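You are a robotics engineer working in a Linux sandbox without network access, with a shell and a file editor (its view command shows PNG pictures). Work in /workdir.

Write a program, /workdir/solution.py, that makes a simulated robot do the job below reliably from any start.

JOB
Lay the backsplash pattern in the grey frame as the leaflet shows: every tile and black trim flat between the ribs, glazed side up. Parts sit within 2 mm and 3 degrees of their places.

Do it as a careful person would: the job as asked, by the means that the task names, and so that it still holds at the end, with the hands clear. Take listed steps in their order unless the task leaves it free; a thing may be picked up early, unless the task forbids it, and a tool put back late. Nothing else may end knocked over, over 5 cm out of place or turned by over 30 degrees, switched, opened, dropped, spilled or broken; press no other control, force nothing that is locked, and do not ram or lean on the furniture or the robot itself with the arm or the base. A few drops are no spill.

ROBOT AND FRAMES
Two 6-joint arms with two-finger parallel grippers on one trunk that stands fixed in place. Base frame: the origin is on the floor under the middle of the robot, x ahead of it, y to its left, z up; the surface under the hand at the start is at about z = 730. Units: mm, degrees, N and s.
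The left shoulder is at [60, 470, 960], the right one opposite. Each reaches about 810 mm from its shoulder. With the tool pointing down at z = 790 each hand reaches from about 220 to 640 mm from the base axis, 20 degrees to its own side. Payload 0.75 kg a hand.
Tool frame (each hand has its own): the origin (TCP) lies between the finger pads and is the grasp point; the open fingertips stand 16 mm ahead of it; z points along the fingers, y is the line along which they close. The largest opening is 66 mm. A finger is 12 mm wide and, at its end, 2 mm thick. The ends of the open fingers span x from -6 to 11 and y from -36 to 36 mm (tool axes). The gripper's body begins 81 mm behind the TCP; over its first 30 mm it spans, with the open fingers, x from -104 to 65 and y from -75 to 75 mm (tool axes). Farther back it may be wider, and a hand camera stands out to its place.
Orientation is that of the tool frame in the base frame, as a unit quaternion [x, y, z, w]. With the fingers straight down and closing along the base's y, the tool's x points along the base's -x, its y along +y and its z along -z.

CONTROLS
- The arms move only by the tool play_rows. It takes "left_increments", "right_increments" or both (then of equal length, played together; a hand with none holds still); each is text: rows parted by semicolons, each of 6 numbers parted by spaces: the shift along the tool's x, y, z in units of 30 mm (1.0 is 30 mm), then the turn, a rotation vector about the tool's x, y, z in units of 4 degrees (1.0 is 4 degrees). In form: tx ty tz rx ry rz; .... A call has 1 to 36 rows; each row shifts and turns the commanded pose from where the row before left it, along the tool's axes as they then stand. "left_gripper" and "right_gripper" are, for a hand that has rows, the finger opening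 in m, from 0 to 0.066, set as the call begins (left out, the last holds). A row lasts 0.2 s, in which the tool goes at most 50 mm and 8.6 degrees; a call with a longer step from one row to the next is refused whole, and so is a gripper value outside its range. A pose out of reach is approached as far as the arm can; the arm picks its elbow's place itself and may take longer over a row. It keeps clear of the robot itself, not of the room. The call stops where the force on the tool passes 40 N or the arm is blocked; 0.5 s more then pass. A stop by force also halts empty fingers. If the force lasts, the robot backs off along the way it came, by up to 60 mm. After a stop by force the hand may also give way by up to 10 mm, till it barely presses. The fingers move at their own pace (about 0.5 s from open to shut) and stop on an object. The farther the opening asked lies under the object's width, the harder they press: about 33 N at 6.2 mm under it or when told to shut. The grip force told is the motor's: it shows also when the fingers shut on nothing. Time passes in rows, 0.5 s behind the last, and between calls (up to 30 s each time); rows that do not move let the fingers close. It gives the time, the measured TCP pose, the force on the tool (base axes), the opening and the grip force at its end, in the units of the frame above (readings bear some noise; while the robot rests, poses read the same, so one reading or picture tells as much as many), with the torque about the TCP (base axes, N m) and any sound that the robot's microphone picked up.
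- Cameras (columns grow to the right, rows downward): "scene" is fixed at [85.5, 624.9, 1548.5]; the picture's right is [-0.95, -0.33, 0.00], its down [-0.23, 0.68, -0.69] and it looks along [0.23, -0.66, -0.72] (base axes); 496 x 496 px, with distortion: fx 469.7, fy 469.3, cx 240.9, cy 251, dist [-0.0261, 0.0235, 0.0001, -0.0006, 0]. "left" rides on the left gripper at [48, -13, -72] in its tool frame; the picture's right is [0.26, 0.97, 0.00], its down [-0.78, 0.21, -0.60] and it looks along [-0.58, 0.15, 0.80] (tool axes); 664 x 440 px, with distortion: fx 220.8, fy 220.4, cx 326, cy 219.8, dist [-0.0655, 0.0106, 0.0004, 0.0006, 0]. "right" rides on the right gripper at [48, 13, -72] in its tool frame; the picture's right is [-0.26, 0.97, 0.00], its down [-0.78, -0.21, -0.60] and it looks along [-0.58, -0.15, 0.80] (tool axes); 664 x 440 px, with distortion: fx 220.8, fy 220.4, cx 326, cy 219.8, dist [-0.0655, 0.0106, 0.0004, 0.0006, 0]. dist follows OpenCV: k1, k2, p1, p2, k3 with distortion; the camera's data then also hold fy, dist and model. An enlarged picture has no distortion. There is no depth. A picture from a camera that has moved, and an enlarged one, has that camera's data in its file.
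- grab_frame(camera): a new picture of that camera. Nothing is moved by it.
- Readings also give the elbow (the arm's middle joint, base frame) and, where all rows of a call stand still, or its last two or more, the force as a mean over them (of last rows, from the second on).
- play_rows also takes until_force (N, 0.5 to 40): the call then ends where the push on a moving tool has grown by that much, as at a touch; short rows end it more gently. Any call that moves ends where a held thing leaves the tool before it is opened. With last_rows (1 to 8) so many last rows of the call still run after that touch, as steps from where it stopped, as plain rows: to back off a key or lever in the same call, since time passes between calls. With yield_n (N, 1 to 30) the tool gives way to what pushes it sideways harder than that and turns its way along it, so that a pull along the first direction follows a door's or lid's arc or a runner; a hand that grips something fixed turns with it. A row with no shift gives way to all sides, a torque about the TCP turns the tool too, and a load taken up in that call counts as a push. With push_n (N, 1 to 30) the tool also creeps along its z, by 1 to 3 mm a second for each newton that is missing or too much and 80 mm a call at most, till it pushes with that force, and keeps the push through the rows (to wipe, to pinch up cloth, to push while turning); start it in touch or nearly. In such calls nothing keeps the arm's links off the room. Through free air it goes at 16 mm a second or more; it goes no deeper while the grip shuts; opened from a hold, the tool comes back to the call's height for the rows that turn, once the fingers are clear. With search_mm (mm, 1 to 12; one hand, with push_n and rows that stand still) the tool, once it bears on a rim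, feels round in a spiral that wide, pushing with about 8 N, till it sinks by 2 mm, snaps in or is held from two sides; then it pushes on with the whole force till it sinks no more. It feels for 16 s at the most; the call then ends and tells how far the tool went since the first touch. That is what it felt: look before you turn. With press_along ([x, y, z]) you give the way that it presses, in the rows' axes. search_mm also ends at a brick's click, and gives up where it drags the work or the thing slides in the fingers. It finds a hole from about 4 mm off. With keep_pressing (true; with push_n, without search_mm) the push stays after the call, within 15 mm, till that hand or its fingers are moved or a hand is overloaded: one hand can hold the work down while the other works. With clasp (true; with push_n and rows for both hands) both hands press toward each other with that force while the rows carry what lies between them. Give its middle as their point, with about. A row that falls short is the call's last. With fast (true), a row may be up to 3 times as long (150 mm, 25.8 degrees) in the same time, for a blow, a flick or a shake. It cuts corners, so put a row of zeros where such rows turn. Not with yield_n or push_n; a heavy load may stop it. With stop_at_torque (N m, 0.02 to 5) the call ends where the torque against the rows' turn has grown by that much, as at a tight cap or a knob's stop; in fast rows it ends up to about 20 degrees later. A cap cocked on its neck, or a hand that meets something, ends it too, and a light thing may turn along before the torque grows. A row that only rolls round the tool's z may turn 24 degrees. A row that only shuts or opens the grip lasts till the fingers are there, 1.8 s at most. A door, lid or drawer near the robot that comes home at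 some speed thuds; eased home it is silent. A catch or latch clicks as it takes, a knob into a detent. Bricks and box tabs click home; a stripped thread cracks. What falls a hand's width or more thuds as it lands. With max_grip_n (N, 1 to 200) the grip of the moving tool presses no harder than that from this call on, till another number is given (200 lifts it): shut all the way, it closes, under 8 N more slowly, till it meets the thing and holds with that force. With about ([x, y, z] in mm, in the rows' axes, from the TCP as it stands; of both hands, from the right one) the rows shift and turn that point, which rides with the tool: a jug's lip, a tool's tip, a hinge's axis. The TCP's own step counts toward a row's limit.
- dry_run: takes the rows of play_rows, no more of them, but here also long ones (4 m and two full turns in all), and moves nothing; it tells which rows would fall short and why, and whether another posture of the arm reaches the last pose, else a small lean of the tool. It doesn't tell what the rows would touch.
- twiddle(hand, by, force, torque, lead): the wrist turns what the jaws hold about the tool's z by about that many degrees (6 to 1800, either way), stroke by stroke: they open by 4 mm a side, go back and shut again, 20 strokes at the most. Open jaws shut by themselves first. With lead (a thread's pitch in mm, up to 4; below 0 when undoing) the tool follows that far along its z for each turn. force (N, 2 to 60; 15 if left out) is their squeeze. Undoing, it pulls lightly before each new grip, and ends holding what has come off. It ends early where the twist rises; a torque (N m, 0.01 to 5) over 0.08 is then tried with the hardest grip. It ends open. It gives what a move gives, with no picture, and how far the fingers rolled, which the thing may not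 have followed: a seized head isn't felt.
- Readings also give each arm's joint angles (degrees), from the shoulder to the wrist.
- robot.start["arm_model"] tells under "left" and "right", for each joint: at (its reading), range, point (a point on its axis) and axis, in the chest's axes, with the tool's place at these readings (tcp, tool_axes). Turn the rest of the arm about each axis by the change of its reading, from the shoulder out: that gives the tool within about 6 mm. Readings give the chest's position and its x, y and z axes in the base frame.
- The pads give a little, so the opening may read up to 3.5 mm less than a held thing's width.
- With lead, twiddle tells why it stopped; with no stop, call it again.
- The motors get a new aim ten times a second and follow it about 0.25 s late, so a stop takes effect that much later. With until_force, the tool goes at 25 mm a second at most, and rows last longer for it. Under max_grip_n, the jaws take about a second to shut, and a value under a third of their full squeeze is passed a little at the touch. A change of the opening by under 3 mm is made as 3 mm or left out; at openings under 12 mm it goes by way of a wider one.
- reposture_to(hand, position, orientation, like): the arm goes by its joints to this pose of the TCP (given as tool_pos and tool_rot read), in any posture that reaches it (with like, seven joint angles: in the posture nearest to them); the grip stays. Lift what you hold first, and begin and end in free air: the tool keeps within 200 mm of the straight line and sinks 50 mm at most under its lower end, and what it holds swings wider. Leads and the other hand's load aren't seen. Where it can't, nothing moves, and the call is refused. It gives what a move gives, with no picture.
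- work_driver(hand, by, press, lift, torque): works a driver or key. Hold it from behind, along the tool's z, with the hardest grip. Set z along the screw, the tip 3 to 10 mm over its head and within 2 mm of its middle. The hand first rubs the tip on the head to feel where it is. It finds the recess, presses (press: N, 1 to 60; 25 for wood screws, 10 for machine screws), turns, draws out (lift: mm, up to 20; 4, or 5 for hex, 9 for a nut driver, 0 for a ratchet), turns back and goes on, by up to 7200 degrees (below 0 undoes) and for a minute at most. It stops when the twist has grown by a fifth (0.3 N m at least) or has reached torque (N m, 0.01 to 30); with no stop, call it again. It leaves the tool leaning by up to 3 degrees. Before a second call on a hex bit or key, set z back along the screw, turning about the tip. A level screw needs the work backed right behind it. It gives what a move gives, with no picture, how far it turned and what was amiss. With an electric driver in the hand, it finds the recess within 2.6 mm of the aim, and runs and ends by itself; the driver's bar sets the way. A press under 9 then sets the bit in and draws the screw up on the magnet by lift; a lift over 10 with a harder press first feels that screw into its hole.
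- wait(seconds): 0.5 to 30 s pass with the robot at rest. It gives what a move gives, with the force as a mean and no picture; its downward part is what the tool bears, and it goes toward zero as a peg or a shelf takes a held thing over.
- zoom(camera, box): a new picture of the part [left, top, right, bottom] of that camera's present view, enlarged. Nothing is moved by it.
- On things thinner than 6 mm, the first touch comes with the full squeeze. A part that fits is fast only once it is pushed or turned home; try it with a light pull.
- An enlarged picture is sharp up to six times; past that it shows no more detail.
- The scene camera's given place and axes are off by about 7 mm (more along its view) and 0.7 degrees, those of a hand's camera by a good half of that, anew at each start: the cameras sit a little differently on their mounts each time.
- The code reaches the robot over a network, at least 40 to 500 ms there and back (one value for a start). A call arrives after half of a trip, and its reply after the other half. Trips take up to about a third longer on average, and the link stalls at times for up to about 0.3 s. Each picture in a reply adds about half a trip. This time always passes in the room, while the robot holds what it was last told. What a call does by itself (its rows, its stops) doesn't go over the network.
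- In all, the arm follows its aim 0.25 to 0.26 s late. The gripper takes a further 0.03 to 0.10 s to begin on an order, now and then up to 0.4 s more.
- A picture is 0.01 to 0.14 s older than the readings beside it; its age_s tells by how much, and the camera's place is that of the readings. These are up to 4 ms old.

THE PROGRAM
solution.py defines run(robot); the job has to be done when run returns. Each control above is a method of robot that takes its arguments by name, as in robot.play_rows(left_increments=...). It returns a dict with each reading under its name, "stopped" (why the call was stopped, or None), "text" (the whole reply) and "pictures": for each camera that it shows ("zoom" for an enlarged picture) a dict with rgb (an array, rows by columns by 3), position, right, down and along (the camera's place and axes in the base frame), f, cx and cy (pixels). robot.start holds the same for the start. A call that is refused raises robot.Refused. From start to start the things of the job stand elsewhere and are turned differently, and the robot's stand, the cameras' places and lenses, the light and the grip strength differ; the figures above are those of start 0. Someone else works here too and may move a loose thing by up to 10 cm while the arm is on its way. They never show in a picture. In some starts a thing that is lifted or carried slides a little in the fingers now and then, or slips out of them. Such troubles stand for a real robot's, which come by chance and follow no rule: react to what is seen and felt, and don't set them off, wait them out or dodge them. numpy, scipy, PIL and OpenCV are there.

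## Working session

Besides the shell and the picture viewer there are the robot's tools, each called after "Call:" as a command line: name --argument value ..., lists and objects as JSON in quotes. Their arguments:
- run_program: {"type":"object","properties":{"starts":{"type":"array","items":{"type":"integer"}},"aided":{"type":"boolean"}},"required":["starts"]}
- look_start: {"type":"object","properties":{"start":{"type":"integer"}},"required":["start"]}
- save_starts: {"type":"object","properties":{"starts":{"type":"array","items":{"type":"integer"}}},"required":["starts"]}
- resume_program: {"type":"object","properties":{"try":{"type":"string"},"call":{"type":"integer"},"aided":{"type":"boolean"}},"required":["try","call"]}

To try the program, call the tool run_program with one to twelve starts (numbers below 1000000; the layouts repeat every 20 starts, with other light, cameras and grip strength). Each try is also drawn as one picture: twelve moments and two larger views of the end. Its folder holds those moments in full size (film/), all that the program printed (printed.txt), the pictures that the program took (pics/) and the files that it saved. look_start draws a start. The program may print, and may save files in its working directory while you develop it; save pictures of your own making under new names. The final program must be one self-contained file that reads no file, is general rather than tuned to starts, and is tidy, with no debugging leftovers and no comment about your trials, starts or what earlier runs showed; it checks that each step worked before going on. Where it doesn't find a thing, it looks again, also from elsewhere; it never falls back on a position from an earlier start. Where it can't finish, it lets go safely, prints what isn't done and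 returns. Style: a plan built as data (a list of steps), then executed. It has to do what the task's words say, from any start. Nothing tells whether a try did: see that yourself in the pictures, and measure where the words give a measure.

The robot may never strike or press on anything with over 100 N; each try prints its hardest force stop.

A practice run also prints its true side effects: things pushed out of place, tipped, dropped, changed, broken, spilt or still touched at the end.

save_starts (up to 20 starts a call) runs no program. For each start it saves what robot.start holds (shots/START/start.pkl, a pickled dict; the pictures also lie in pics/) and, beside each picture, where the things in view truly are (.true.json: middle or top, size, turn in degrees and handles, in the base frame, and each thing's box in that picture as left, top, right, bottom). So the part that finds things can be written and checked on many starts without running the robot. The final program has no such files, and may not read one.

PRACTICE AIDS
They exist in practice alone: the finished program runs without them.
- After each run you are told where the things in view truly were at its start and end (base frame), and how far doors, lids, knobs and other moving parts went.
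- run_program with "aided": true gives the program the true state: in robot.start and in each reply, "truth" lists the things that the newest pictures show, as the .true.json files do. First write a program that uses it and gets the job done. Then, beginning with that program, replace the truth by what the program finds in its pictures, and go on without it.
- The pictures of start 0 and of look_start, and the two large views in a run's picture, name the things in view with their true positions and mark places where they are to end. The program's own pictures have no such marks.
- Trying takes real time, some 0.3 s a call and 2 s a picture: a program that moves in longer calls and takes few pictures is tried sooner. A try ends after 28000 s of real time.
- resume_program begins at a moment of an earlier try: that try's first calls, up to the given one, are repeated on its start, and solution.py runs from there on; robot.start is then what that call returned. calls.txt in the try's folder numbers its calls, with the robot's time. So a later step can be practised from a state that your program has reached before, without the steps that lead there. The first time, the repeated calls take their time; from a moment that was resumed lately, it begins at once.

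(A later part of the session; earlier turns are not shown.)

```bash
cd /workdir/dev/src; cat 30_view.py 40_world.py 45_parts.py 47_frame.py
```

```text
# ---------------------------------------------------------------- pictures

# A finger, in the tool frame, with y counted from its pad: the tip's corners and the edges that start there.
TIP_NEAR, TIP_OUTER, TIP_FAR = np.array([[7.79, 0, 17.39], [7.67, 1.58, 17.78], [-2.06, -0.15, 17.04]])
EDGE_OUTER, EDGE_FAR = np.array([[0.195, 0.442, -1], [-0.368, 0.102, -1]])
FINGER_BULK = [
    np.array([TIP_NEAR, TIP_OUTER, TIP_FAR, TIP_OUTER + 66 * EDGE_OUTER, TIP_FAR + 75 * EDGE_FAR, (20, 5, -49)]),
    np.array([(x, y, z) for x, z in ((21, -41), (27, -46), (30, -53), (30, -80), (-20, -80), (-20, -52))
              for y in (4, 28)] + [(30, 45, -80), (-33, 45, -80)], float)]


def camera_mount(side):
    """The hand camera's nominal pose in the tool frame."""
    sign = SIDES[side]
    along, right = np.array([-0.5767, 0.1525 * sign, 0.8026]), np.array([0.2556 * sign, 0.9668, 0.0])
    return axes_pose((48.3, -12.8 * sign, -72.2), right, np.cross(along, right), along)


def axes_pose(position, *axes):
    pose = motion(*position)
    pose[:3, :3] = Rotation.from_matrix(np.transpose(axes)).as_matrix()
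    return pose


def on_finger(points, sign, opening):
    return (np.asarray(points) + (0, opening / 2, 0)) * (1, sign, 1)


def colour_planes(shades):
    red, green, blue = np.moveaxis(shades, -1, 0)
    return np.stack([red - blue, green - (red + blue) / 2, (red + green + blue) / 3], -1)


class View:
    """A hand camera's picture, freed of distortion, with the arm's state at that moment."""

    def __init__(self, arm, picture):
        self.arm, self.opening = arm, arm.opening
        given = axes_pose(picture["position"], picture["right"], picture["down"], picture["along"])
        self.joints = inverse(arm.side, given @ inv(camera_mount(arm.side)))
        self.focal, self.centre = picture["f"], np.array([picture["cx"], picture["cy"]])
        rgb = picture["rgb"].astype(np.float32)
        self.outside = np.ones(rgb.shape[:2], np.uint8)
        self.outside[3:-3, 3:-3] = 0
        if "dist" in picture:
            lens = np.array([[self.focal, 0, self.centre[0]], [0, picture["fy"], self.centre[1]], [0, 0, 1]])
            self.centre = self.centre + 30
            ideal = np.array([[self.focal, 0, self.centre[0]], [0, self.focal, self.centre[1]], [0, 0, 1]])
            maps = cv2.initUndistortRectifyMap(lens, np.array(picture["dist"]), None, ideal,
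                                               (rgb.shape[1] + 60, rgb.shape[0] + 60), cv2.CV_32FC1)
            rgb = cv2.remap(rgb, *maps, cv2.INTER_CUBIC, borderMode=cv2.BORDER_REPLICATE).clip(0, 255)
            self.outside = cv2.remap(self.outside, *maps, cv2.INTER_NEAREST, borderValue=1)
            self.outside[:, :3] = self.outside[:, -3:] = self.outside[:3] = self.outside[-3:] = 1
        self.rgb = rgb
        self.shades = np.log(rgb + 5)
        self.light = self.shades.mean(2)
        self.glazes = {}

    @property
    def from_tool(self):
        return inv(camera_mount(self.arm.side)) @ motion(*self.arm.mount_error)

    @property
    def from_base(self):
        return self.from_tool @ inv(forward(self.arm.side, self.joints + self.arm.offsets))

    def project(self, points):
        return points[..., :2] / np.maximum(points[..., 2:], 1.0) * self.focal + self.centre

    def at(self, image, pixels):
        rows = np.clip(pixels[..., 1] + 0.5, 0, image.shape[0] - 1).astype(int)
        return image[rows, np.clip(pixels[..., 0] + 0.5, 0, image.shape[1] - 1).astype(int)]

    @cached_property
    def hues(self):
        return colour_planes(blurred(self.shades, 0.8) - np.float32(np.log(self.arm.grey + 5)))

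    def glaze(self, colour):
        """Two planes: one in which this glaze stands out, and how like the glaze each pixel is."""
        if colour not in self.glazes:
            mix, limits = map(np.float32, GLAZES[colour])
            inside = np.minimum(self.hues - limits[:, 0], limits[:, 1] - self.hues) / np.float32((0.1, 0.06, 0.15))
            balanced = self.rgb * np.float32(140 / self.arm.grey)
            red, green, blue = cv2.split(balanced)
            highest = np.maximum(np.maximum(red, green), blue)
            colourfulness = highest - np.minimum(np.minimum(red, green), blue)
            self.glazes[colour] = np.dstack([balanced @ mix[:3] + colourfulness * (mix[3] + mix[4] / (highest + 20)),
                                             np.clip(0.5 + np.minimum.reduce(cv2.split(inside)) / 2, 0, 1)])
        return self.glazes[colour]

    def covered(self, solids=(), margin=2):
        """The pixels that show the fingers or one of these convex solids (corners in the camera's frame)."""
        fingers = [apply(self.from_tool, on_finger(bulk, sign, self.opening))
                   for bulk in FINGER_BULK for sign in (1, -1)]
        mask = np.zeros_like(self.outside)
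        for corners in fingers + list(solids):
            front, back = corners[corners[:, 2] > 5], corners[corners[:, 2] <= 5]
            cuts = [a + (b - a) * (a[2] - 5) / (a[2] - b[2]) for a in front for b in back]
            if len(front):
                outline = cv2.convexHull(np.round(self.project(np.array([*front, *cuts]))).astype(np.int32))
                cv2.fillConvexPoly(mask, outline, 1)
        mask[int(self.centre[1] + 0.7 * self.focal):] = 1
        return (cv2.dilate(mask, np.ones((2 * margin + 1,) * 2, np.uint8)) | self.outside) > 0

    def profiles(self, image, pixels, normals, reach):
        """The image along each normal, in half pixels, averaged a little along the edge."""
        across = np.arange(-2 * reach, 2 * reach + 1)[:, None, None] / 2
        along = np.array([-1.5, 0, 1.5])[:, None]
        grid = pixels[:, None, None] + across * normals[:, None, None] + along * (normals[:, None, None, ::-1] * (-1, 1))
        grid = grid.astype(np.float32).reshape(len(pixels), -1, 2)
        values = cv2.remap(image, grid, None, cv2.INTER_CUBIC, borderMode=cv2.BORDER_REPLICATE)
        return values.reshape(len(pixels), -1, 3, *image.shape[2:]).mean(2)


@dataclass
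class Edges:
    """Points on a model's edges, how such an edge shows in a picture, and how far the real ones may lie off."""
    points: np.ndarray
    directions: np.ndarray
    image: np.ndarray
    response: callable
    hidden: np.ndarray
    slop: float = 0.0

    def find(self, view, pose, reach):
        """The visible points' count, and for those found: the points, their pixels and the edges' normals."""
        seen = apply(pose, self.points)
        pixels = view.project(seen)
        tangents = view.project(apply(pose, self.points + 0.1 * self.directions)) - pixels
        normals = tangents[:, ::-1] * (-1, 1) / (norm(tangents, axis=1)[:, None] + 1e-12)
        visible = (seen[:, 2] > 15) & (norm(seen, axis=1) < 2.3 * view.focal) & ~view.at(self.hidden, pixels)
        points, pixels, normals = self.points[visible], pixels[visible], normals[visible]
        if not len(points):
            return 0, points, pixels, normals
        reach += round(2 * self.slop * view.focal / np.median(seen[visible, 2]))
        strength = self.response(view.profiles(self.image, pixels, normals, reach + 3))[:, 6:-6]
        best = np.clip(strength.argmax(1), 1, strength.shape[1] - 2)
        before, peak, after = (strength[np.arange(len(best)), best + k] for k in (-1, 0, 1))
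        offset = (best + 0.5 * (before - after) / np.minimum(before - 2 * peak + after, -1e-9)) / 2 - reach
        found = (peak > 1) & (peak >= before) & (peak >= after)
        return len(points), points[found], (pixels + offset[:, None] * normals)[found], normals[found]


def ridge_response(profiles):
    return -gaussian_filter1d(profiles - profiles.mean(1, keepdims=True), 1.6, axis=1, order=2) * 170


def falling_response(level):
    """The response to a drop by about this much, going outward."""
    return lambda profiles: -gaussian_filter1d(profiles, 1.6, axis=1, order=1) * 6 / level


@dataclass
class Fit:
    """A model's pose in the camera's frame, what the picture tells about it, and how many edge points agree."""
    pose: np.ndarray
    information: np.ndarray
    agreeing: int
    visible: int

    @property
    def support(self):
        return self.agreeing / max(self.visible, 1)


def fit_edges(view, pose, prior, edge_sets, reaches, expected=None):
    """Adjusts a model's pose to its edges. The prior is a covariance about the expected pose, in the model's frame."""
    expected = pose if expected is None else expected
    stiffness = inv(prior)
    for reach in reaches:
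        counts, *marks = zip(*(edges.find(view, pose, reach) for edges in edge_sets))
        slops = np.repeat([edges.slop for edges in edge_sets], [len(points) for points in marks[0]])
        points, pixels, normals = map(np.vstack, marks)
        for _ in range(4):
            seen = apply(pose, points)
            noise = np.hypot(1, 2 * slops * view.focal / seen[:, 2])
            misses = ((view.project(seen) - pixels) * normals).sum(1)
            slopes = np.c_[normals, -(normals * seen[:, :2]).sum(1) / seen[:, 2]] * (view.focal / seen[:, 2:])
            slopes = slopes @ pose[:3, :3]
            jacobian = np.c_[slopes, np.radians(np.cross(points, slopes))]
            weighted = jacobian.T * (2 / (noise ** 2 + (6 * misses / reach) ** 2))
            information = weighted @ jacobian
            pull = weighted @ misses + stiffness @ twist(inv(expected) @ pose)
            pose = pose @ motion(*-np.linalg.solve(information + stiffness, pull))
    return Fit(pose, information, int((np.abs(misses) < noise * min(1.5, 0.5 * reaches[-1])).sum()), sum(counts))


def search(view, pose, prior, stages, seed=0, count=1500):
    """Random search, ever narrower, for the pose that puts each stage's weighted points on its image's high values."""
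    random, root, best = np.random.default_rng(seed), np.linalg.cholesky(prior), np.zeros((1, 6))
    for width, terms in stages:
        trials = best[random.integers(len(best), size=count)] + random.normal(size=(count, 6)) @ root.T * width
        turns = Rotation.from_rotvec(trials[:, 3:], degrees=True).as_matrix()
        scores = 0
        for image, points, weights in terms:
            placed = points @ turns.transpose(0, 2, 1) + trials[:, None, :3]
            scores = scores + (view.at(image, view.project(apply(pose, placed))) * weights).sum(1)
        best = trials[np.argsort(-scores)[:20]]
    return pose @ motion(*best[0])


def blurred(image, sigma):
    return cv2.GaussianBlur(image.astype(np.float32), (0, 0), sigma)


def locate_fingers(view):
    """The tool frame as the camera truly sees it, from the outlines of the dark fingers."""
    outline = [TIP_OUTER + 28 * EDGE_OUTER, TIP_OUTER, TIP_NEAR, TIP_FAR, TIP_FAR + 30 * EDGE_FAR]
    lines = []
    for sign in (1, -1):
        corners = on_finger(outline, sign, view.opening)[::sign]
        lines += zip(corners, corners[1:])
    points, directions = sample_lines(lines, 1.0, 0.6)
    outward = np.cross(directions, apply(inv(view.from_tool), np.zeros(3)) - points)
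    outward /= norm(outward, axis=1)[:, None]
    dark = -np.tanh(3 * (view.light - np.log(90.0))) * (1 - view.outside)
    pairs, weights = np.vstack([points - outward, points + outward])[::3], np.repeat([1, -1], len(points))[::3]
    scale = view.focal / 220
    stages = [(width, [(blurred(dark, blur * scale), pairs, weights)]) for width, blur in ((1, 3), (0.4, 2), (0.15, 1))]
    prior = spread(5, 4, 5, 0.4, 0.4, 0.4)
    nominal = inv(camera_mount(view.arm.side))
    edges = Edges(points, directions, -view.rgb.mean(2), falling_response(20), view.outside > 0)
    return fit_edges(view, search(view, nominal, prior, stages), prior, [edges], (6, 4, 3, 3), nominal)


# ---------------------------------------------------------------- the frame and the parts

def rib_lines():
    """The ribs' crests in the frame, in pieces one grid step long, and the four outer ribs."""
    pieces = set()
    for place in itertools.chain(*LEAFLET[:3]):
        length, width, _ = SIZES[place.shape]
        for start, end in rectangle(length + 3, width + 3):
            ends = apply(place.pose, np.linspace(start, end, 1 + round(norm(np.subtract(end, start)) / GRID)))
            ends = [(round(x), round(y), RIB_HEIGHT) for x, y, _ in ends]
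            pieces.update(tuple(sorted(pair)) for pair in zip(ends, ends[1:]))
    return sorted(pieces) + rectangle(*OUTER_RIBS, RIB_HEIGHT)


RIB_POINTS, RIB_DIRECTIONS = sample_lines(rib_lines(), 4.0, 3.0)


def over_frame(frame, points):
    return np.all(np.abs(apply(inv(frame), points)[..., :2]) < np.divide(FRAME_SIZE, 2), axis=-1)


@dataclass(eq=False)
class Part:
    """A tile or trim. Its pose has the origin in the middle of the glazed face and x along the long side.
    Once it is laid it has a place, and a seat: its pose in the frame."""
    colour: str
    shape: str
    pose: np.ndarray
    place: Place = None
    seat: np.ndarray = None

    @property
    def kind(self):
        return self.colour, self.shape

    @property
    def size(self):
        return np.array(SIZES[self.shape])

    @property
    def is_trim(self):
        return "trim" in self.shape

    @property
    def turns(self):
        """The turns after which it looks the same."""
        return (0, 90, 180, 270) if self.shape == "square" else (0, 180)

    def contains(self, points, grow=0.0):
        inside = apply(inv(self.pose), points) + (0, 0, self.size[2] / 2)
        return np.all(np.abs(inside) < self.size / 2 + grow, axis=-1)

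    def overlaps(self, other):
        """Whether, seen from above, the middle of one lies on the other or close by."""
        return any(np.all(np.abs((inv(one.pose) @ two.pose)[:2, 3]) < one.size[:2] / 2 + 10)
                   for one, two in ((self, other), (other, self)))

    def blocks(self, eye, points):
        """Which of the points it hides from the eye."""
        start, ends = (apply(inv(self.pose), p) + (0, 0, self.size[2] / 2) for p in (eye, points))
        half = self.size / 2 + (2.0, 2.0, 0.3)
        crossings = (np.array([-half, half])[:, None] - start) / (ends - start + 1e-9)
        return crossings.min(0).max(1) < np.minimum(crossings.max(0).min(1), 1.0)

    def corners(self, grow=0.0):
        length, width = self.size[:2] / 2 + grow
        return box_corners((-length, length), (-width, width), (0, -self.size[2]))

    def solid(self, view, grow=2.0):
        """Its corners in the camera's frame."""
        return apply(view.from_base @ self.pose, self.corners(grow))

    def error(self, seat):
        """Its pose in that of a seat, with whichever turn of the seat is nearest."""
        return min((inv(seat @ motion(rz=turn)) @ self.pose for turn in self.turns), key=lambda pose: abs(heading(pose)))


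GLAZE_DEPTH, GLAZE_RADIUS, GLAZE_INSET = 2.7, 1.5, 0.1


def glaze_outline(part, eye):
    """Points on the outline of the rounded glaze as seen from this point, and the outline's directions."""
    points, directions = sample_lines(rectangle(*part.size[:2]), 3.0 if part.is_trim else 2.0, 2.5, 14)
    outward, up = np.cross(directions, (0, 0, 1)), np.array([0.0, 0.0, 1.0])
    centres = points - GLAZE_RADIUS * (outward + up)
    across = np.cross(directions, eye - centres)
    across /= norm(across, axis=1)[:, None]
    facing = (((eye - points) * outward).sum(1) > 0)[:, None]
    return np.where(facing, points - GLAZE_DEPTH * up - GLAZE_INSET * outward,
                    centres + GLAZE_RADIUS * across), directions


def glaze_response(profiles):
    """A drop in contrast with the glaze just inside it and, preferably, none outside."""
    contrast, likeness = np.moveaxis(profiles, -1, 0)
    inside = np.max([np.roll(likeness, k, axis=1) for k in (3, 4, 5, 6)], 0)
    outside = np.min([np.roll(likeness, -k, axis=1) for k in (3, 4, 5, 6)], 0)
    return -gaussian_filter1d(contrast, 1.6, axis=1, order=1) * inside * (1 - 0.5 * outside)


def part_edges(view, part, pose, hidden, others=(), into=np.eye(4)):
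    """The outline of a part at about this pose in the camera, as edges of a model in which it has the pose into."""
    points, directions = glaze_outline(part, inv(pose)[:3, 3])
    camera = inv(view.from_base)
    in_base, shown = apply(camera @ pose, points), np.ones(len(points), bool)
    for other in others:
        if other is not part:
            shown &= ~other.blocks(camera[:3, 3], in_base)
    return Edges(apply(into, points[shown]), directions[shown] @ into[:3, :3].T, view.glaze(part.colour),
                 glaze_response, hidden)


def fit_part(view, part, pose, prior, others=()):
    """The part's pose in the camera, from a guess with this covariance."""
    hidden, eye = view.covered(), inv(pose)[:3, 3]
    points, directions = (values[::2] for values in glaze_outline(part, eye))
    outward = np.cross(directions, eye - points) * 2.5 / view.focal
    glaze = (view.glaze(part.colour)[..., 1] - 0.5) * ~hidden
    rim = np.vstack([points - outward, points + outward]), np.repeat([1.0, -0.8], len(points))
    stages = [(width, [(blurred(glaze, blur), *rim)]) for width, blur in ((1, 5), (0.5, 3), (0.25, 2), (0.1, 1.5))]
    fits = []
    for start, first_reaches in ((pose, (5, 4)), (search(view, pose, prior, stages, count=400), (10, 6))):
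        for reaches in (first_reaches, (4, 3, 2)):
            fit = fit_edges(view, start, prior, [part_edges(view, part, start, hidden, others)], reaches, pose)
            start = fit.pose
        fits.append(fit)
    return max(fits, key=lambda fit: fit.agreeing)


def find_parts(view, frame, laid):
    """The loose parts that lie wholly in this picture."""
    camera, parts = inv(view.from_base), []
    hidden = view.covered()
    fringe = cv2.dilate(hidden.astype(np.uint8), np.ones((5, 5), np.uint8)) > 0
    for colour in GLAZES:
        known = view.covered([part.solid(view, 0.0) for part in laid if part.colour == colour])
        mask = ((view.glaze(colour)[..., 1] > 0.5) & ~known).astype(np.uint8)
        mask = cv2.morphologyEx(mask, cv2.MORPH_OPEN, np.ones((3, 3), np.uint8))
        for contour in cv2.findContours(mask, cv2.RETR_LIST, cv2.CHAIN_APPROX_NONE)[0]:
            pixels = contour[:, 0].astype(float)
            rays = np.c_[(pixels - view.centre) / view.focal, np.ones(len(pixels))] @ camera[:3, :3].T
            if len(pixels) < 40 or view.at(fringe, pixels).any() or rays[:, 2].max() > -0.4:
                continue
            for shape, size in SIZES.items():
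                if ("trim" in shape) != (colour == "black"):
                    continue
                for base in (BOARD_Z, frame[2, 3] + RIB_HEIGHT + 2):
                    spots = camera[:2, 3] + rays[:, :2] * (base + size[2] - camera[2, 3]) / rays[:, 2:]
                    middle, sides, yaw = cv2.minAreaRect(spots.astype(np.float32))
                    on_frame = over_frame(frame, (*middle, base))
                    if not on_frame:
                        break
                if sides[0] < sides[1]:
                    sides, yaw = sides[::-1], yaw + 90
                if np.all(np.abs(np.subtract(sides, size[:2])) < 6 + 0.14 * np.array(size[:2])):
                    part = Part(colour, shape, motion(*middle, base + size[2], rz=yaw))
                    prior = spread(5, 5, 4, 4, 4, 3) if on_frame else spread(4, 4, 0.5, 0.3, 0.3, 3)
                    fit = fit_part(view, part, view.from_base @ part.pose, prior)
                    part.pose = camera @ fit.pose
                    if fit.support > 0.8 and not any(other.colour == colour and other.overlaps(part) for other in laid):
                        parts.append(part)
    return parts


def frame_edges(view, pose, parts):
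    """The ribs and the laid tiles' outlines, for the frame at about this pose in the camera."""
    laid = [replace(part, pose=inv(view.from_base) @ pose @ part.seat) for part in parts if part.place]
    loose = [part.solid(view) for part in parts if not part.place]
    hidden = view.covered(loose)
    return [Edges(RIB_POINTS, RIB_DIRECTIONS, view.light, ridge_response,
                  view.covered(loose + [part.solid(view, 1.0) for part in laid]), slop=0.15),
            *(replace(part_edges(view, part, pose @ part.seat, hidden, laid, part.seat), slop=0.5)
              for part in laid if not part.is_trim)]


def rough_frame(view, pose, prior, parts, seed):
    """Finds the frame roughly: bluer than the board round it, with dark grooves along its ribs, and by its tiles."""
    hidden = view.covered([part.solid(view) for part in parts if not part.place])
    laid = [replace(part, pose=part.seat) for part in parts if part.place]
    warmth = colour_planes(view.shades)[..., 0]
    cool, warm = np.percentile(warmth[~hidden], (8, 60))
    coolness = np.tanh(((cool + warm) / 2 - warmth) * 8) * ~hidden
    inner, outer = (sample_lines(rectangle(FRAME_SIZE[0] + grow, FRAME_SIZE[1] + grow, z), 16, 4)[0]
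                    for grow, z in ((-14, 0), (24, BOARD_Z - FLOOR_Z)))
    bare = RIB_POINTS[::3] - (0, 0, 3)
    for part in laid:
        bare = bare[~part.contains(bare, 3)]
    middle = bare[::4]
    rim = (np.vstack([inner, middle, outer]), np.repeat([0.02, 0.01, -0.03], [len(inner), len(middle), len(outer)]))
    faces = {}
    for part in laid:
        spots = sample_lines(rectangle(*part.size[:2] - 8), 30.0, 3.0)[0]
        faces[part.colour] = [*faces.get(part.colour, []), *apply(part.pose, spots)]
    near_fingers = cv2.dilate(hidden.astype(np.uint8), np.ones((7, 7), np.uint8)) > 0
    stages = []
    for width, blur, share in ((1, 4, 0.3), (0.5, 4, 0.5), (0.25, 3, 1), (0.12, 2, 1), (0.06, 1.5, 1), (0.03, 1.2, 1)):
        grooves = np.clip(blurred(view.light, 2.5 * blur) - blurred(view.light, blur), -0.04, 0.04) * ~near_fingers
        glazes = [(blurred(view.glaze(colour)[..., 1] * ~hidden, blur), np.array(spots), 0.06)
                  for colour, spots in faces.items()]
        stages.append((width, [(blurred(coolness, blur), *rim), (grooves, bare, share), *glazes]))
    return search(view, pose, prior, stages, seed)


def fit_frame(view, pose, prior, parts):
    """The frame's pose in the camera. Where its edges do not match at once, it is searched for."""
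    fits = [fit_edges(view, pose, prior, frame_edges(view, pose, parts), (6, 4, 3, 3, 3))]
    wider = prior + spread(3, 3, 2, 0.5, 0.5, 0.7)
    for seed in range(4):
        if fits[-1].support > 0.75:
            break
        start = rough_frame(view, pose, wider, parts, seed)
        fits.append(fit_edges(view, start, wider, frame_edges(view, start, parts), (4, 3, 3, 3), pose))
    return max(fits, key=lambda fit: fit.agreeing)


class Calibration:
    """A Kalman filter over the frame's pose and both arms' joint offsets and camera mounts."""

    def __init__(self, arms):
        self.arms = arms
        self.frame_state = np.array([480.0, 20.0, FLOOR_Z, 0.0])
        self.doubt_all(70)

    def doubt_all(self, shift):
        self.covariance = spread(shift, shift, 2, 5, *([2.0] * 6 + [0.3] * 6) * 2)

    @property
    def frame(self):
        return motion(*self.frame_state[:3], rz=self.frame_state[3])

    def adjust(self, change):
        self.frame_state += change[:4]
        for arm, part in zip(self.arms.values(), change[4:].reshape(2, 12)):
            arm.offsets += part[:6]
            arm.mount_error += part[6:]

    def loosen(self, shift, turn):
        """Allows that the frame has moved by about this much."""
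        self.covariance[:4, :4] += spread(shift, shift, 0, turn)

    def predict(self, view):
        """The frame's pose in the camera, and its derivative by the filter's state."""
        pose, columns = view.from_base @ self.frame, []
        for change in np.eye(len(self.covariance)) * 0.01:
            self.adjust(change)
            columns.append(twist(inv(pose) @ view.from_base @ self.frame) / 0.01)
            self.adjust(-change)
        return pose, np.transpose(columns)

    def expect(self, view):
        pose, slopes = self.predict(view)
        return pose, slopes @ self.covariance @ slopes.T + spread(0.5, 0.5, 0.5, 0.1, 0.1, 0.1)

    def update(self, view, fit):
        noise = inv(fit.information + 1e-4 * np.eye(6)) * 4 + spread(0.3, 0.3, 0.3, 0.07, 0.07, 0.07)
        total = np.zeros(len(self.covariance))
        for _ in range(3):
            pose, slopes = self.predict(view)
            gain = self.covariance @ slopes.T @ inv(slopes @ self.covariance @ slopes.T + noise)
            change = gain @ (twist(inv(pose) @ fit.pose) + slopes @ total) - total
            self.adjust(change)
            total += change
        self.covariance -= gain @ slopes @ self.covariance
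        self.covariance = (self.covariance + self.covariance.T) / 2 + spread(0, 0, 0, 0, *([0.02] * 6 + [0] * 6) * 2)
```

```bash
cd /workdir/dev/src; cat 50_plan.py 60_cell.py
```

```text
# ---------------------------------------------------------------- choosing grips

HAND_BULK = np.vstack([box_corners((-100, 65), (-75, 75), (-81, -111)), box_corners((-45, 45), (-95, 95), (-115,)),
                       box_corners((-50, 50), (-50, 50), (-HAND,))])
HAND_UNDERSIDE = box_corners((-104, 0, 65), (-75, -35, 0, 35, 75), (-81,))
FINGER_OUTSIDE = np.array([corner + height * np.array(edge) for height in (0, 6, 14)
                           for corner, edge in ((TIP_OUTER, EDGE_OUTER), (TIP_FAR + (0, 1.7, 0), (-0.37, 0.44, -1)))])
KNUCKLE = box_corners((-20, 30), (26,), (-55,))
# The robot keeps its hands in front of its chest, and their low parts in front of its base.
CHEST_FRONT, BASE_FRONT, BASE_TOP = 125.0, 183.0, 840.0
PICK_HOVER, LAY_HOVER, CARRY_CLEARANCE = 32.0, 16.0, 14.0
LEANS = (0, 8, 16, 22, 27, 31, 35, 38)
HANDOVER_COST, RETRY_COST = 40.0, 25.0


def both_fingers(points, opening):
    return np.vstack([on_finger(points, sign, opening) for sign in (1, -1)])


def clear_of_trunk(arm, pose, opening=FULL_OPENING, margin=0.0):
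    as_read = forward(arm.side, arm.joints_for(pose))
    low = apply(as_read, np.vstack([both_fingers(np.vstack([KNUCKLE, FINGER_OUTSIDE]), opening), HAND_UNDERSIDE]))
    return (apply(as_read, HAND_BULK)[:, 0].min() > CHEST_FRONT + margin
            and not np.any((low[:, 0] < BASE_FRONT + margin) & (low[:, 2] < BASE_TOP)))


def viewpoint(arm, target, distance, yaws):
    """A pose within reach from which the camera sees the target in the clear part of its picture."""
    aim = camera_mount(arm.side)[:3, 3] + distance * np.array([-0.2, 0.0, 0.98])
    bearing = np.degrees(np.arctan2(*(target - shoulder(arm.side))[1::-1]))
    yaw = min(yaws, key=lambda yaw: abs(wrap(bearing - yaw)))
    options = [(abs(lean) + 25 * swing, tool_pose(target, yaw + swing * wrap(bearing - yaw), lean) @ motion(*-aim))
               for lean in range(-20, 55, 5) for swing in (0, 0.25, 0.5, 0.75, 1)]
    poses = [pose for _, pose in sorted(options, key=first)]
    return next((pose for pose in poses if arm.reaches(pose, 4) and clear_of_trunk(arm, pose, margin=30)), None)


@dataclass(frozen=True)
class Grip:
    """A pinch across a part's width: the tool's lean along the part and its roll across it, how far off the middle
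    it is, and how much wider than the part the fingers come down."""
    lean: float
    offset: float
    roll: float = 0.0
    room: float = 14.0

    @property
    def cost(self):
        return self.lean + 0.25 * abs(self.offset) + 2 * abs(self.roll) + 5 * (14 - self.room)

    def tool_in_part(self, part):
        pose = motion(rx=self.roll) @ tool_pose((0, 0, 0), lean=self.lean)
        (x, y, _), lowest = apply(pose, TIP), apply(pose, [TIP_NEAR, TIP_FAR])[:, 2].min()
        return shifted(pose, (self.offset - x, -y, -lowest - (6.5 if part.is_trim else 5.0)))


def grips(part):
    """The grips with which a part can be laid."""
    offsets = {"short trim": (0, -45), "long trim": (0, -55, -110)}.get(part.shape, (0,))
    return sorted((Grip(lean, offset) for lean in LEANS for offset in offsets), key=lambda grip: grip.cost)


def cramped_grips(part):
    """Grips for fetching a part that lies close to the robot or to other parts."""
    rolls = (0, 10, -10, 15, -15, 20, -20, 26, -26) if part.is_trim else (0,)
    offsets = (0, 25, -25) if part.shape == "long" else (0,)
    return [Grip(lean, offset, roll, 8.0) for lean in (0, 16, 27) for offset in offsets for roll in rolls]


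@dataclass
class Entry:
    """How a part enters its place: tipped, one corner first, and then drawn into that corner of the ribs."""
    seat: np.ndarray
    toward: np.ndarray
    roll: float
    pitch: float
    slack: np.ndarray

    @property
    def direction(self):
        """Toward which corner of the frame the part is drawn."""
        return tuple(np.round(self.seat[:2, :2] @ self.toward))

    def corner(self, part):
        return part.size * (*self.toward / 2, -1)

    def pose(self, part, gap):
        """The part's pose in the frame with its low corner this far from home: along, across and above."""
        corner = self.corner(part)
        return (self.seat @ motion(*corner + np.multiply(gap, (*-self.toward, 1)), -self.toward[1] * self.roll,
                                   self.toward[0] * self.pitch) @ motion(*-corner))


@dataclass
class Step:
    """One arm takes a part, turned so in its grip, and lays it by an entry or puts it down at a rest."""
    cost: float
    arm: Arm
    part: Part
    grip: Grip
    turn: float
    entry: Entry = None
    rest: np.ndarray = None


class Planner:
    """Chooses arms and grips that are within reach and clear of everything, for the parts as they lie."""

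    def __init__(self, arms, frame, parts, failures):
        self.arms, self.frame, self.parts, self.failures = list(arms.values()), frame, parts, failures

    def others(self, part):
        return [other for other in self.parts if other is not part]

    def fits(self, arm, pose, hover, part, room=None):
        opening = part.size[1] + (room or 14)
        if not (arm.reaches(pose, 1) and arm.reaches(raised(pose, hover), 0.5) and clear_of_trunk(arm, pose, opening)):
            return False
        body = apply(pose, HAND_UNDERSIDE)
        fingers = apply(pose, np.vstack([both_fingers(FINGER_OUTSIDE, width) for width in (part.size[1], opening)]))
        crest = self.frame[2, 3] + RIB_HEIGHT
        if body[:, 2].min() < crest + 8 or np.any(over_frame(self.frame, fingers) & (fingers[:, 2] < crest - 4)):
            return False
        return not any(other.contains(body, 8).any() or room and other.contains(fingers, 1.0).any()
                       for other in self.others(part))

    def pick_turn(self, arm, part, pose, grip):
        """The best turn for taking the part at this pose with this grip, or None."""
        tools = {turn: pose @ motion(rz=turn) @ grip.tool_in_part(part) for turn in part.turns}
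        turns = sorted(tools, key=lambda turn: abs(arm.joints_for(tools[turn])[5]))
        return next((turn for turn in turns if self.fits(arm, tools[turn], PICK_HOVER, part, grip.room)), None)

    def grip_cost(self, arm, grip):
        return grip.cost + RETRY_COST * self.failures[arm.side, grip]

    def entries(self, part, place):
        """The ways into a place, with their costs."""
        length, width, height = part.size
        laid = [other for other in self.others(part) if other.place]
        for turn, end, side in itertools.product(part.turns, (1, -1), (1, -1)):
            seat, toward = place.pose @ motion(rz=turn), np.array([end, side])

            def taken(xs, ys):
                spots = apply(self.frame @ seat, box_corners(xs, ys, (6 - height,)))
                return any(other.contains(spots).any() for other in laid)

            low_side, high_side = (taken((-length / 4, length / 4), (sign * (width / 2 + 8),)) for sign in (side, -side))
            high_end = taken((-end * (length / 2 + 8),), (0,))
            along = 1.5 if high_end else 7.0 if part.is_trim else 3.5
            if not part.is_trim:
                for roll in (10, 13, 17, 21)[high_side:]:
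                    yield (1.5 * (roll - 10) + 15 * high_end + 60 * low_side,
                           Entry(seat, toward, roll, np.degrees(3.8 / length), np.array([along, 3.0 - high_side])))
            elif seat[:2, 1] @ seat[:2, 3] * side < 0:
                for roll in (12, 15, 18, 22):
                    yield (2 * (roll - 12) + 150 * high_end + 6 * (end < 0),
                           Entry(seat, toward, roll, np.degrees(4.0 / length), np.array([along, 4.0])))

    def ways_in(self, arm, part, place):
        """For each grip with which this arm can lay the part: the cost, the grip and the best entry."""
        entries = sorted(((cost + RETRY_COST * self.failures[arm.side, entry.direction], entry)
                          for cost, entry in self.entries(part, place)), key=first)
        ways = []
        for grip in grips(part):
            options = []
            for cost, entry in entries:
                tool = self.frame @ entry.pose(part, (*entry.slack, 0)) @ grip.tool_in_part(part)
                if (not options or cost < options[0][0]) and self.fits(arm, tool, LAY_HOVER + 20, part):
                    _, lift, elbow, _, _, spin = arm.joints_for(tool)
                    strain = abs(spin) / 15 + max(0.0, 55 - elbow) + max(0.0, lift - 66) * 2
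                    options = sorted(options + [(cost + strain, entry)], key=first)
            if options:
                ways.append((options[0][0] + self.grip_cost(arm, grip), grip, options[0][1]))
        return sorted(ways, key=first)

    def rests(self, part, arms):
        """Poses in which the part lies firm and level: farther out on the board, or on the ribs and laid tiles."""
        others = self.others(part)
        tops = [apply(other.pose, sample_lines(rectangle(*other.size[:2] - 6), 6.0, 0.0)[0]) for other in others]
        support = np.vstack([apply(self.frame, RIB_POINTS), *tops])
        outline = sample_lines(rectangle(*part.size[:2] + 24, -part.size[2]), 8.0, 0.0)[0]
        obstacles = [other for other in others if other.is_trim or not other.place]
        for shift in (40, 30, 20) if part.pose[2, 3] < BOARD_Z + part.size[2] + 5 else ():
            pose = shifted(part.pose, (shift, 0, 0))
            border = apply(pose, outline)
            if not over_frame(self.frame, border).any() and not any(other.contains(border, 3).any() for other in others):
                yield pose
        yaws = (0, 90) if part.is_trim else range(0, 90 if part.shape == "square" else 180, 15)
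        spots = [self.frame @ motion(x, y, rz=yaw) for x in range(-84, 61, 12) for y in range(-120, 121, 12) for yaw in yaws]
        for spot in sorted(spots, key=lambda spot: max(norm(spot[:2, 3] - shoulder(arm.side)[:2]) for arm in arms)):
            below = apply(inv(spot), support)
            margins = (np.abs(below[:, :2]) - part.size[:2] / 2).max(1)
            height = below[margins < 12, 2].max(initial=0.0)
            firm = below[(margins < -2) & (below[:, 2] > height - 2), :2].astype(np.float32)
            if len(firm) > 2 and cv2.pointPolygonTest(cv2.convexHull(firm), (0.0, 0.0), True) > min(8, part.size[1] / 4):
                pose = raised(spot, height + part.size[2])
                if not any(other.contains(apply(pose, outline), 3).any() for other in obstacles):
                    yield pose

    def handover(self, giver, taker, candidates, ways):
        """The step, if there is one, that puts one of these parts where the taker can grip it in one of its ways."""
        picks = [(self.grip_cost(giver, grip), grip, part, turn)
                 for part in candidates for grip in grips(part) + cramped_grips(part)
                 for turn in [self.pick_turn(giver, part, part.pose, grip)] if turn is not None]
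        if not picks:
            return []
        part, best = min(picks, key=first)[2], []
        for count, rest in enumerate(self.rests(part, (giver, taker))):
            if count > (60 if best else 300):
                break
            onward = next((cost for cost, grip, _ in ways if self.pick_turn(taker, part, rest, grip) is not None), np.inf)
            for cost, grip, picked, turn in sorted(picks, key=first):
                if HANDOVER_COST + cost + onward >= (best[0].cost if best else np.inf):
                    break
                rest_turn = self.pick_turn(giver, part, rest, grip) if picked is part else None
                if rest_turn is not None:
                    best = [Step(HANDOVER_COST + cost + onward, giver, part, grip, turn, rest=rest @ motion(rz=rest_turn))]
        return best

    def next_step(self, candidates, place):
        """The best step toward filling a place with one of these parts, or None."""
        ways = {arm: self.ways_in(arm, candidates[0], place) for arm in self.arms}
        steps = [Step(cost + norm((part.pose - self.frame)[:2, 3]) / 100, arm, part, grip, turn, entry)
                 for arm in self.arms for cost, grip, entry in ways[arm] for part in candidates
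                 for turn in [self.pick_turn(arm, part, part.pose, grip)] if turn is not None]
        for taker, giver in itertools.product(self.arms, self.arms):
            if ways[taker] and all(ways[taker][0][0] + HANDOVER_COST < step.cost for step in steps):
                steps += self.handover(giver, taker, candidates, ways[taker][:3])
        return min(steps, key=lambda step: step.cost, default=None)

# ---------------------------------------------------------------- looking

FLOOR_SPOTS = box_corners(np.arange(-1.5, 2) * GRID, np.arange(-2.5, 3) * GRID, (0,))
# The views for the calibration: the arm, the point of the frame, the distance and the hand's yaw. The first comes
# again at the end, which shows whether the frame has stayed where it was.
CALIBRATION_VIEWS = [(side, (x, y * sign, 0), distance, yaw * sign) for side, sign in SIDES.items()
                     for x, y, distance, yaw in ((-40, 40, 200, -10), (-20, 70, 170, -70), (-60, 20, 150, 10))]
CALIBRATION_VIEWS += CALIBRATION_VIEWS[:1]
# Where the cameras look for loose parts, from the frame's middle: first the likely spots, then the whole board.
LIKELY_SPOTS = [(-110, 340), (-60, 250), (30, 330), (-170, -40), (-110, -340), (-60, -230), (10, -360)]
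BOARD_SPOTS = list(itertools.product((-180, -60, 60), range(-420, 421, 105)))
# The board ends this far beyond the frame's middle; behind it stands the leaflet, with tiles pictured on it.
BOARD_END = 150.0
# How far a seated part's corners may seem to be from their places: along, across and in height.
SEATED_TILE, SEATED_TRIM = (PLAY + 0.9, PLAY + 0.9, 2.4), (PLAY + 1.4, PLAY + 1.4, 2.4)


class Failure(Exception):
    """A step that did not work."""


class Cell:
    """The robot, and what it knows about the frame and the parts."""

    def __init__(self, robot):
        self.robot = robot
        self.arms = {side: Arm(robot, side) for side in SIDES}
        self.calibration = Calibration(self.arms)
        self.parts = []
        self.board_end = 0.0

    @property
    def frame(self):
        return self.calibration.frame

    @property
    def laid(self):
        return [part for part in self.parts if part.place]

    @property
    def missing(self):
        return Counter(place.kind for place in PLACES) - Counter(part.kind for part in self.parts)

    def look(self, arm, tag=""):
        view = View(arm, self.robot.grab_frame(camera=arm.side)["pictures"][arm.side])
        snap(self, arm, tag)  # DEV
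        return view

    def travel(self, arm, goal, **options):
        stopped = arm.travel(goal, **options)
        if stopped:
            raise Failure(f"the {arm.side} arm stopped on its way: {stopped}")

    def use(self, side):
        """This arm, with the other one out of its way."""
        for other in self.arms.values():
            if other.side != side and norm((other.pose - parking(other.side))[:3, 3]) > 30:
                self.travel(other, parking(other.side))
        return self.arms[side]

    def look_at(self, target, distance, yaws=(0,), side=None):
        """A picture of this point, by the given or else the nearer arm; None if neither can get a view of it."""
        for arm in sorted(self.arms.values(), key=lambda arm: (arm.side != side, norm(target - shoulder(arm.side)))):
            pose = viewpoint(arm, target, distance, yaws)
            if pose is not None:
                self.travel(self.use(arm.side), pose, opening=FULL_OPENING)
                return self.look(arm, "at")
        return None

    def see_frame(self, view, doubt=0.0):
        """The frame's pose in this picture, which also corrects the calibration. None if the frame is not where
        it is expected, or not within about doubt of there."""
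        if view is None:
            return None
        pose, prior = self.calibration.expect(view)
        fit = fit_frame(view, pose, prior + spread(doubt, doubt, 0, 0, 0, doubt / 5), self.parts)
        say("frame", view.arm.side, fit.agreeing, fit.visible, "moved", twist(inv(pose) @ fit.pose))  # DEV
        surprise = np.abs(twist(inv(pose) @ fit.pose)[[0, 1, 5]])
        excess = (surprise - 3 * np.sqrt(np.diag(prior)[[0, 1, 5]])).max()
        if fit.support < 0.65 or fit.agreeing < 60 or excess > 3 and not doubt:
            return None
        if excess > 0:
            self.calibration.loosen(norm(surprise[:2]), surprise[2])
        self.calibration.update(view, fit)
        for part in self.laid:
            part.pose = self.frame @ part.seat
        return inv(view.from_base) @ fit.pose

    def find_frame(self):
        """Searches for the frame from high above, in case it has been moved."""
        for spot in ((-20, 0, 0), (-20, 90, 0), (-20, -90, 0), (-100, 0, 0)):
            if self.see_frame(self.look_at(apply(self.frame, spot), 300), doubt=50) is not None:
                return
        raise Failure("the frame is not to be found")

    def see_part(self, view, part, prior, with_end=False):
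        """Corrects a part's pose by this picture; false if it is not there."""
        fit = fit_part(view, part, view.from_base @ part.pose, prior, self.parts)
        say("part", fit.agreeing, fit.visible, "moved", twist(inv(view.from_base @ part.pose) @ fit.pose), fit.information[0, 0].round())  # DEV
        if fit.support < 0.55 or fit.agreeing < 20 or with_end and fit.information[0, 0] < 10:
            return False
        part.pose = inv(view.from_base) @ fit.pose
        return True

    def confirm_seat(self, view, frame, part, place):
        """Whether this picture, with the frame's pose in it, shows the part flat in its place. If so, it is laid."""
        prior = spread(3, 3, 2, 0.3, 0.3, 1.5) if part.is_trim else spread(2, 2, 2, 3, 3, 2)
        if frame is None or not self.see_part(view, part, prior):
            return False
        corners, error = part.corners()[::2], part.error(frame @ place.pose)
        say("SEAT", place.name, np.abs(apply(error, corners) - corners).max(0), twist(error), truth(self, part, place.pose))  # DEV
        if np.any(np.abs(apply(error, corners) - corners) > (SEATED_TRIM if part.is_trim else SEATED_TILE)):
            return False
        home = view.from_base @ frame @ place.pose
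        flat = inv(home) @ fit_part(view, part, home, spread(1, 1, 0.05, 0.05, 0.05, 1), self.parts).pose
        part.place, part.seat = place, place.pose @ motion(*np.clip(flat[:2, 3], -PLAY, PLAY), rz=heading(flat))
        part.pose = self.frame @ part.seat
        return True

    def view_of_place(self, place, side=None):
        """A picture that shows the whole of a place, and the frame's pose in it. A trim lies across the picture."""
        yaws = [heading(self.frame) + wrap(place.yaw + turn) for turn in (90, -90)] if "trim" in place.shape else (0,)
        view = self.look_at(apply(self.frame, (place.x, place.y, 10)), 110 + 0.4 * SIZES[place.shape][0], yaws, side)
        return view, self.see_frame(view)

    def calibrate_by(self, side, spot, distance, yaw):
        view = self.look_at(apply(self.frame, spot), distance, (yaw,), side)
        seen = self.see_frame(view) is not None
        if seen and view.arm.grey is None:
            floor = view.project(apply(view.from_base @ self.frame, FLOOR_SPOTS))
            view.arm.grey = np.median(view.at(view.rgb, floor[~view.at(view.covered(), floor)]), 0)
        return seen

    def calibrate(self):
        """Finds the frame, and from its ribs how the arms and their cameras truly stand."""
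        views = [View(arm, self.robot.start["pictures"][side]) for side, arm in self.arms.items()]
        for view in views:
            view.arm.mount_error = twist(camera_mount(view.arm.side) @ locate_fingers(view).pose)
        seen = inv(views[0].from_base) @ fit_frame(views[0], *self.calibration.expect(views[0]), []).pose
        self.calibration.frame_state[:2] = seen[:2, 3]
        self.calibration.doubt_all(20)
        for arm in self.arms.values():
            arm.reposture(parking(arm.side))
        for _ in range(4):
            if all(self.calibrate_by(*view) for view in CALIBRATION_VIEWS):
                self.board_end = max(seen[0, 3], self.frame[0, 3]) + BOARD_END
                return
            self.calibration.doubt_all(20)
            self.find_frame()
        raise Failure("the views of the frame do not agree")

    def survey(self, near=None):
        """Looks over the board, from this point outward, until every part is accounted for."""
        spots = [apply(self.frame, (*spot, 0)) for spot in LIKELY_SPOTS + BOARD_SPOTS]
        if near is not None:
            spots = sorted(spots + [near], key=lambda spot: norm(spot - near))
        for spot in spots:
            if not self.missing:
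                break
            view = self.look_at(spot, 330)
            for part in find_parts(view, self.frame, self.laid) if view else ():
                say("   found", part.colour, part.shape, twist(part.pose))  # DEV
                if part.pose[0, 3] < self.board_end:
                    self.parts = [other for other in self.parts if other.place or not other.overlaps(part)] + [part]
        say("survey missing", dict(self.missing), len(self.parts))  # DEV
```

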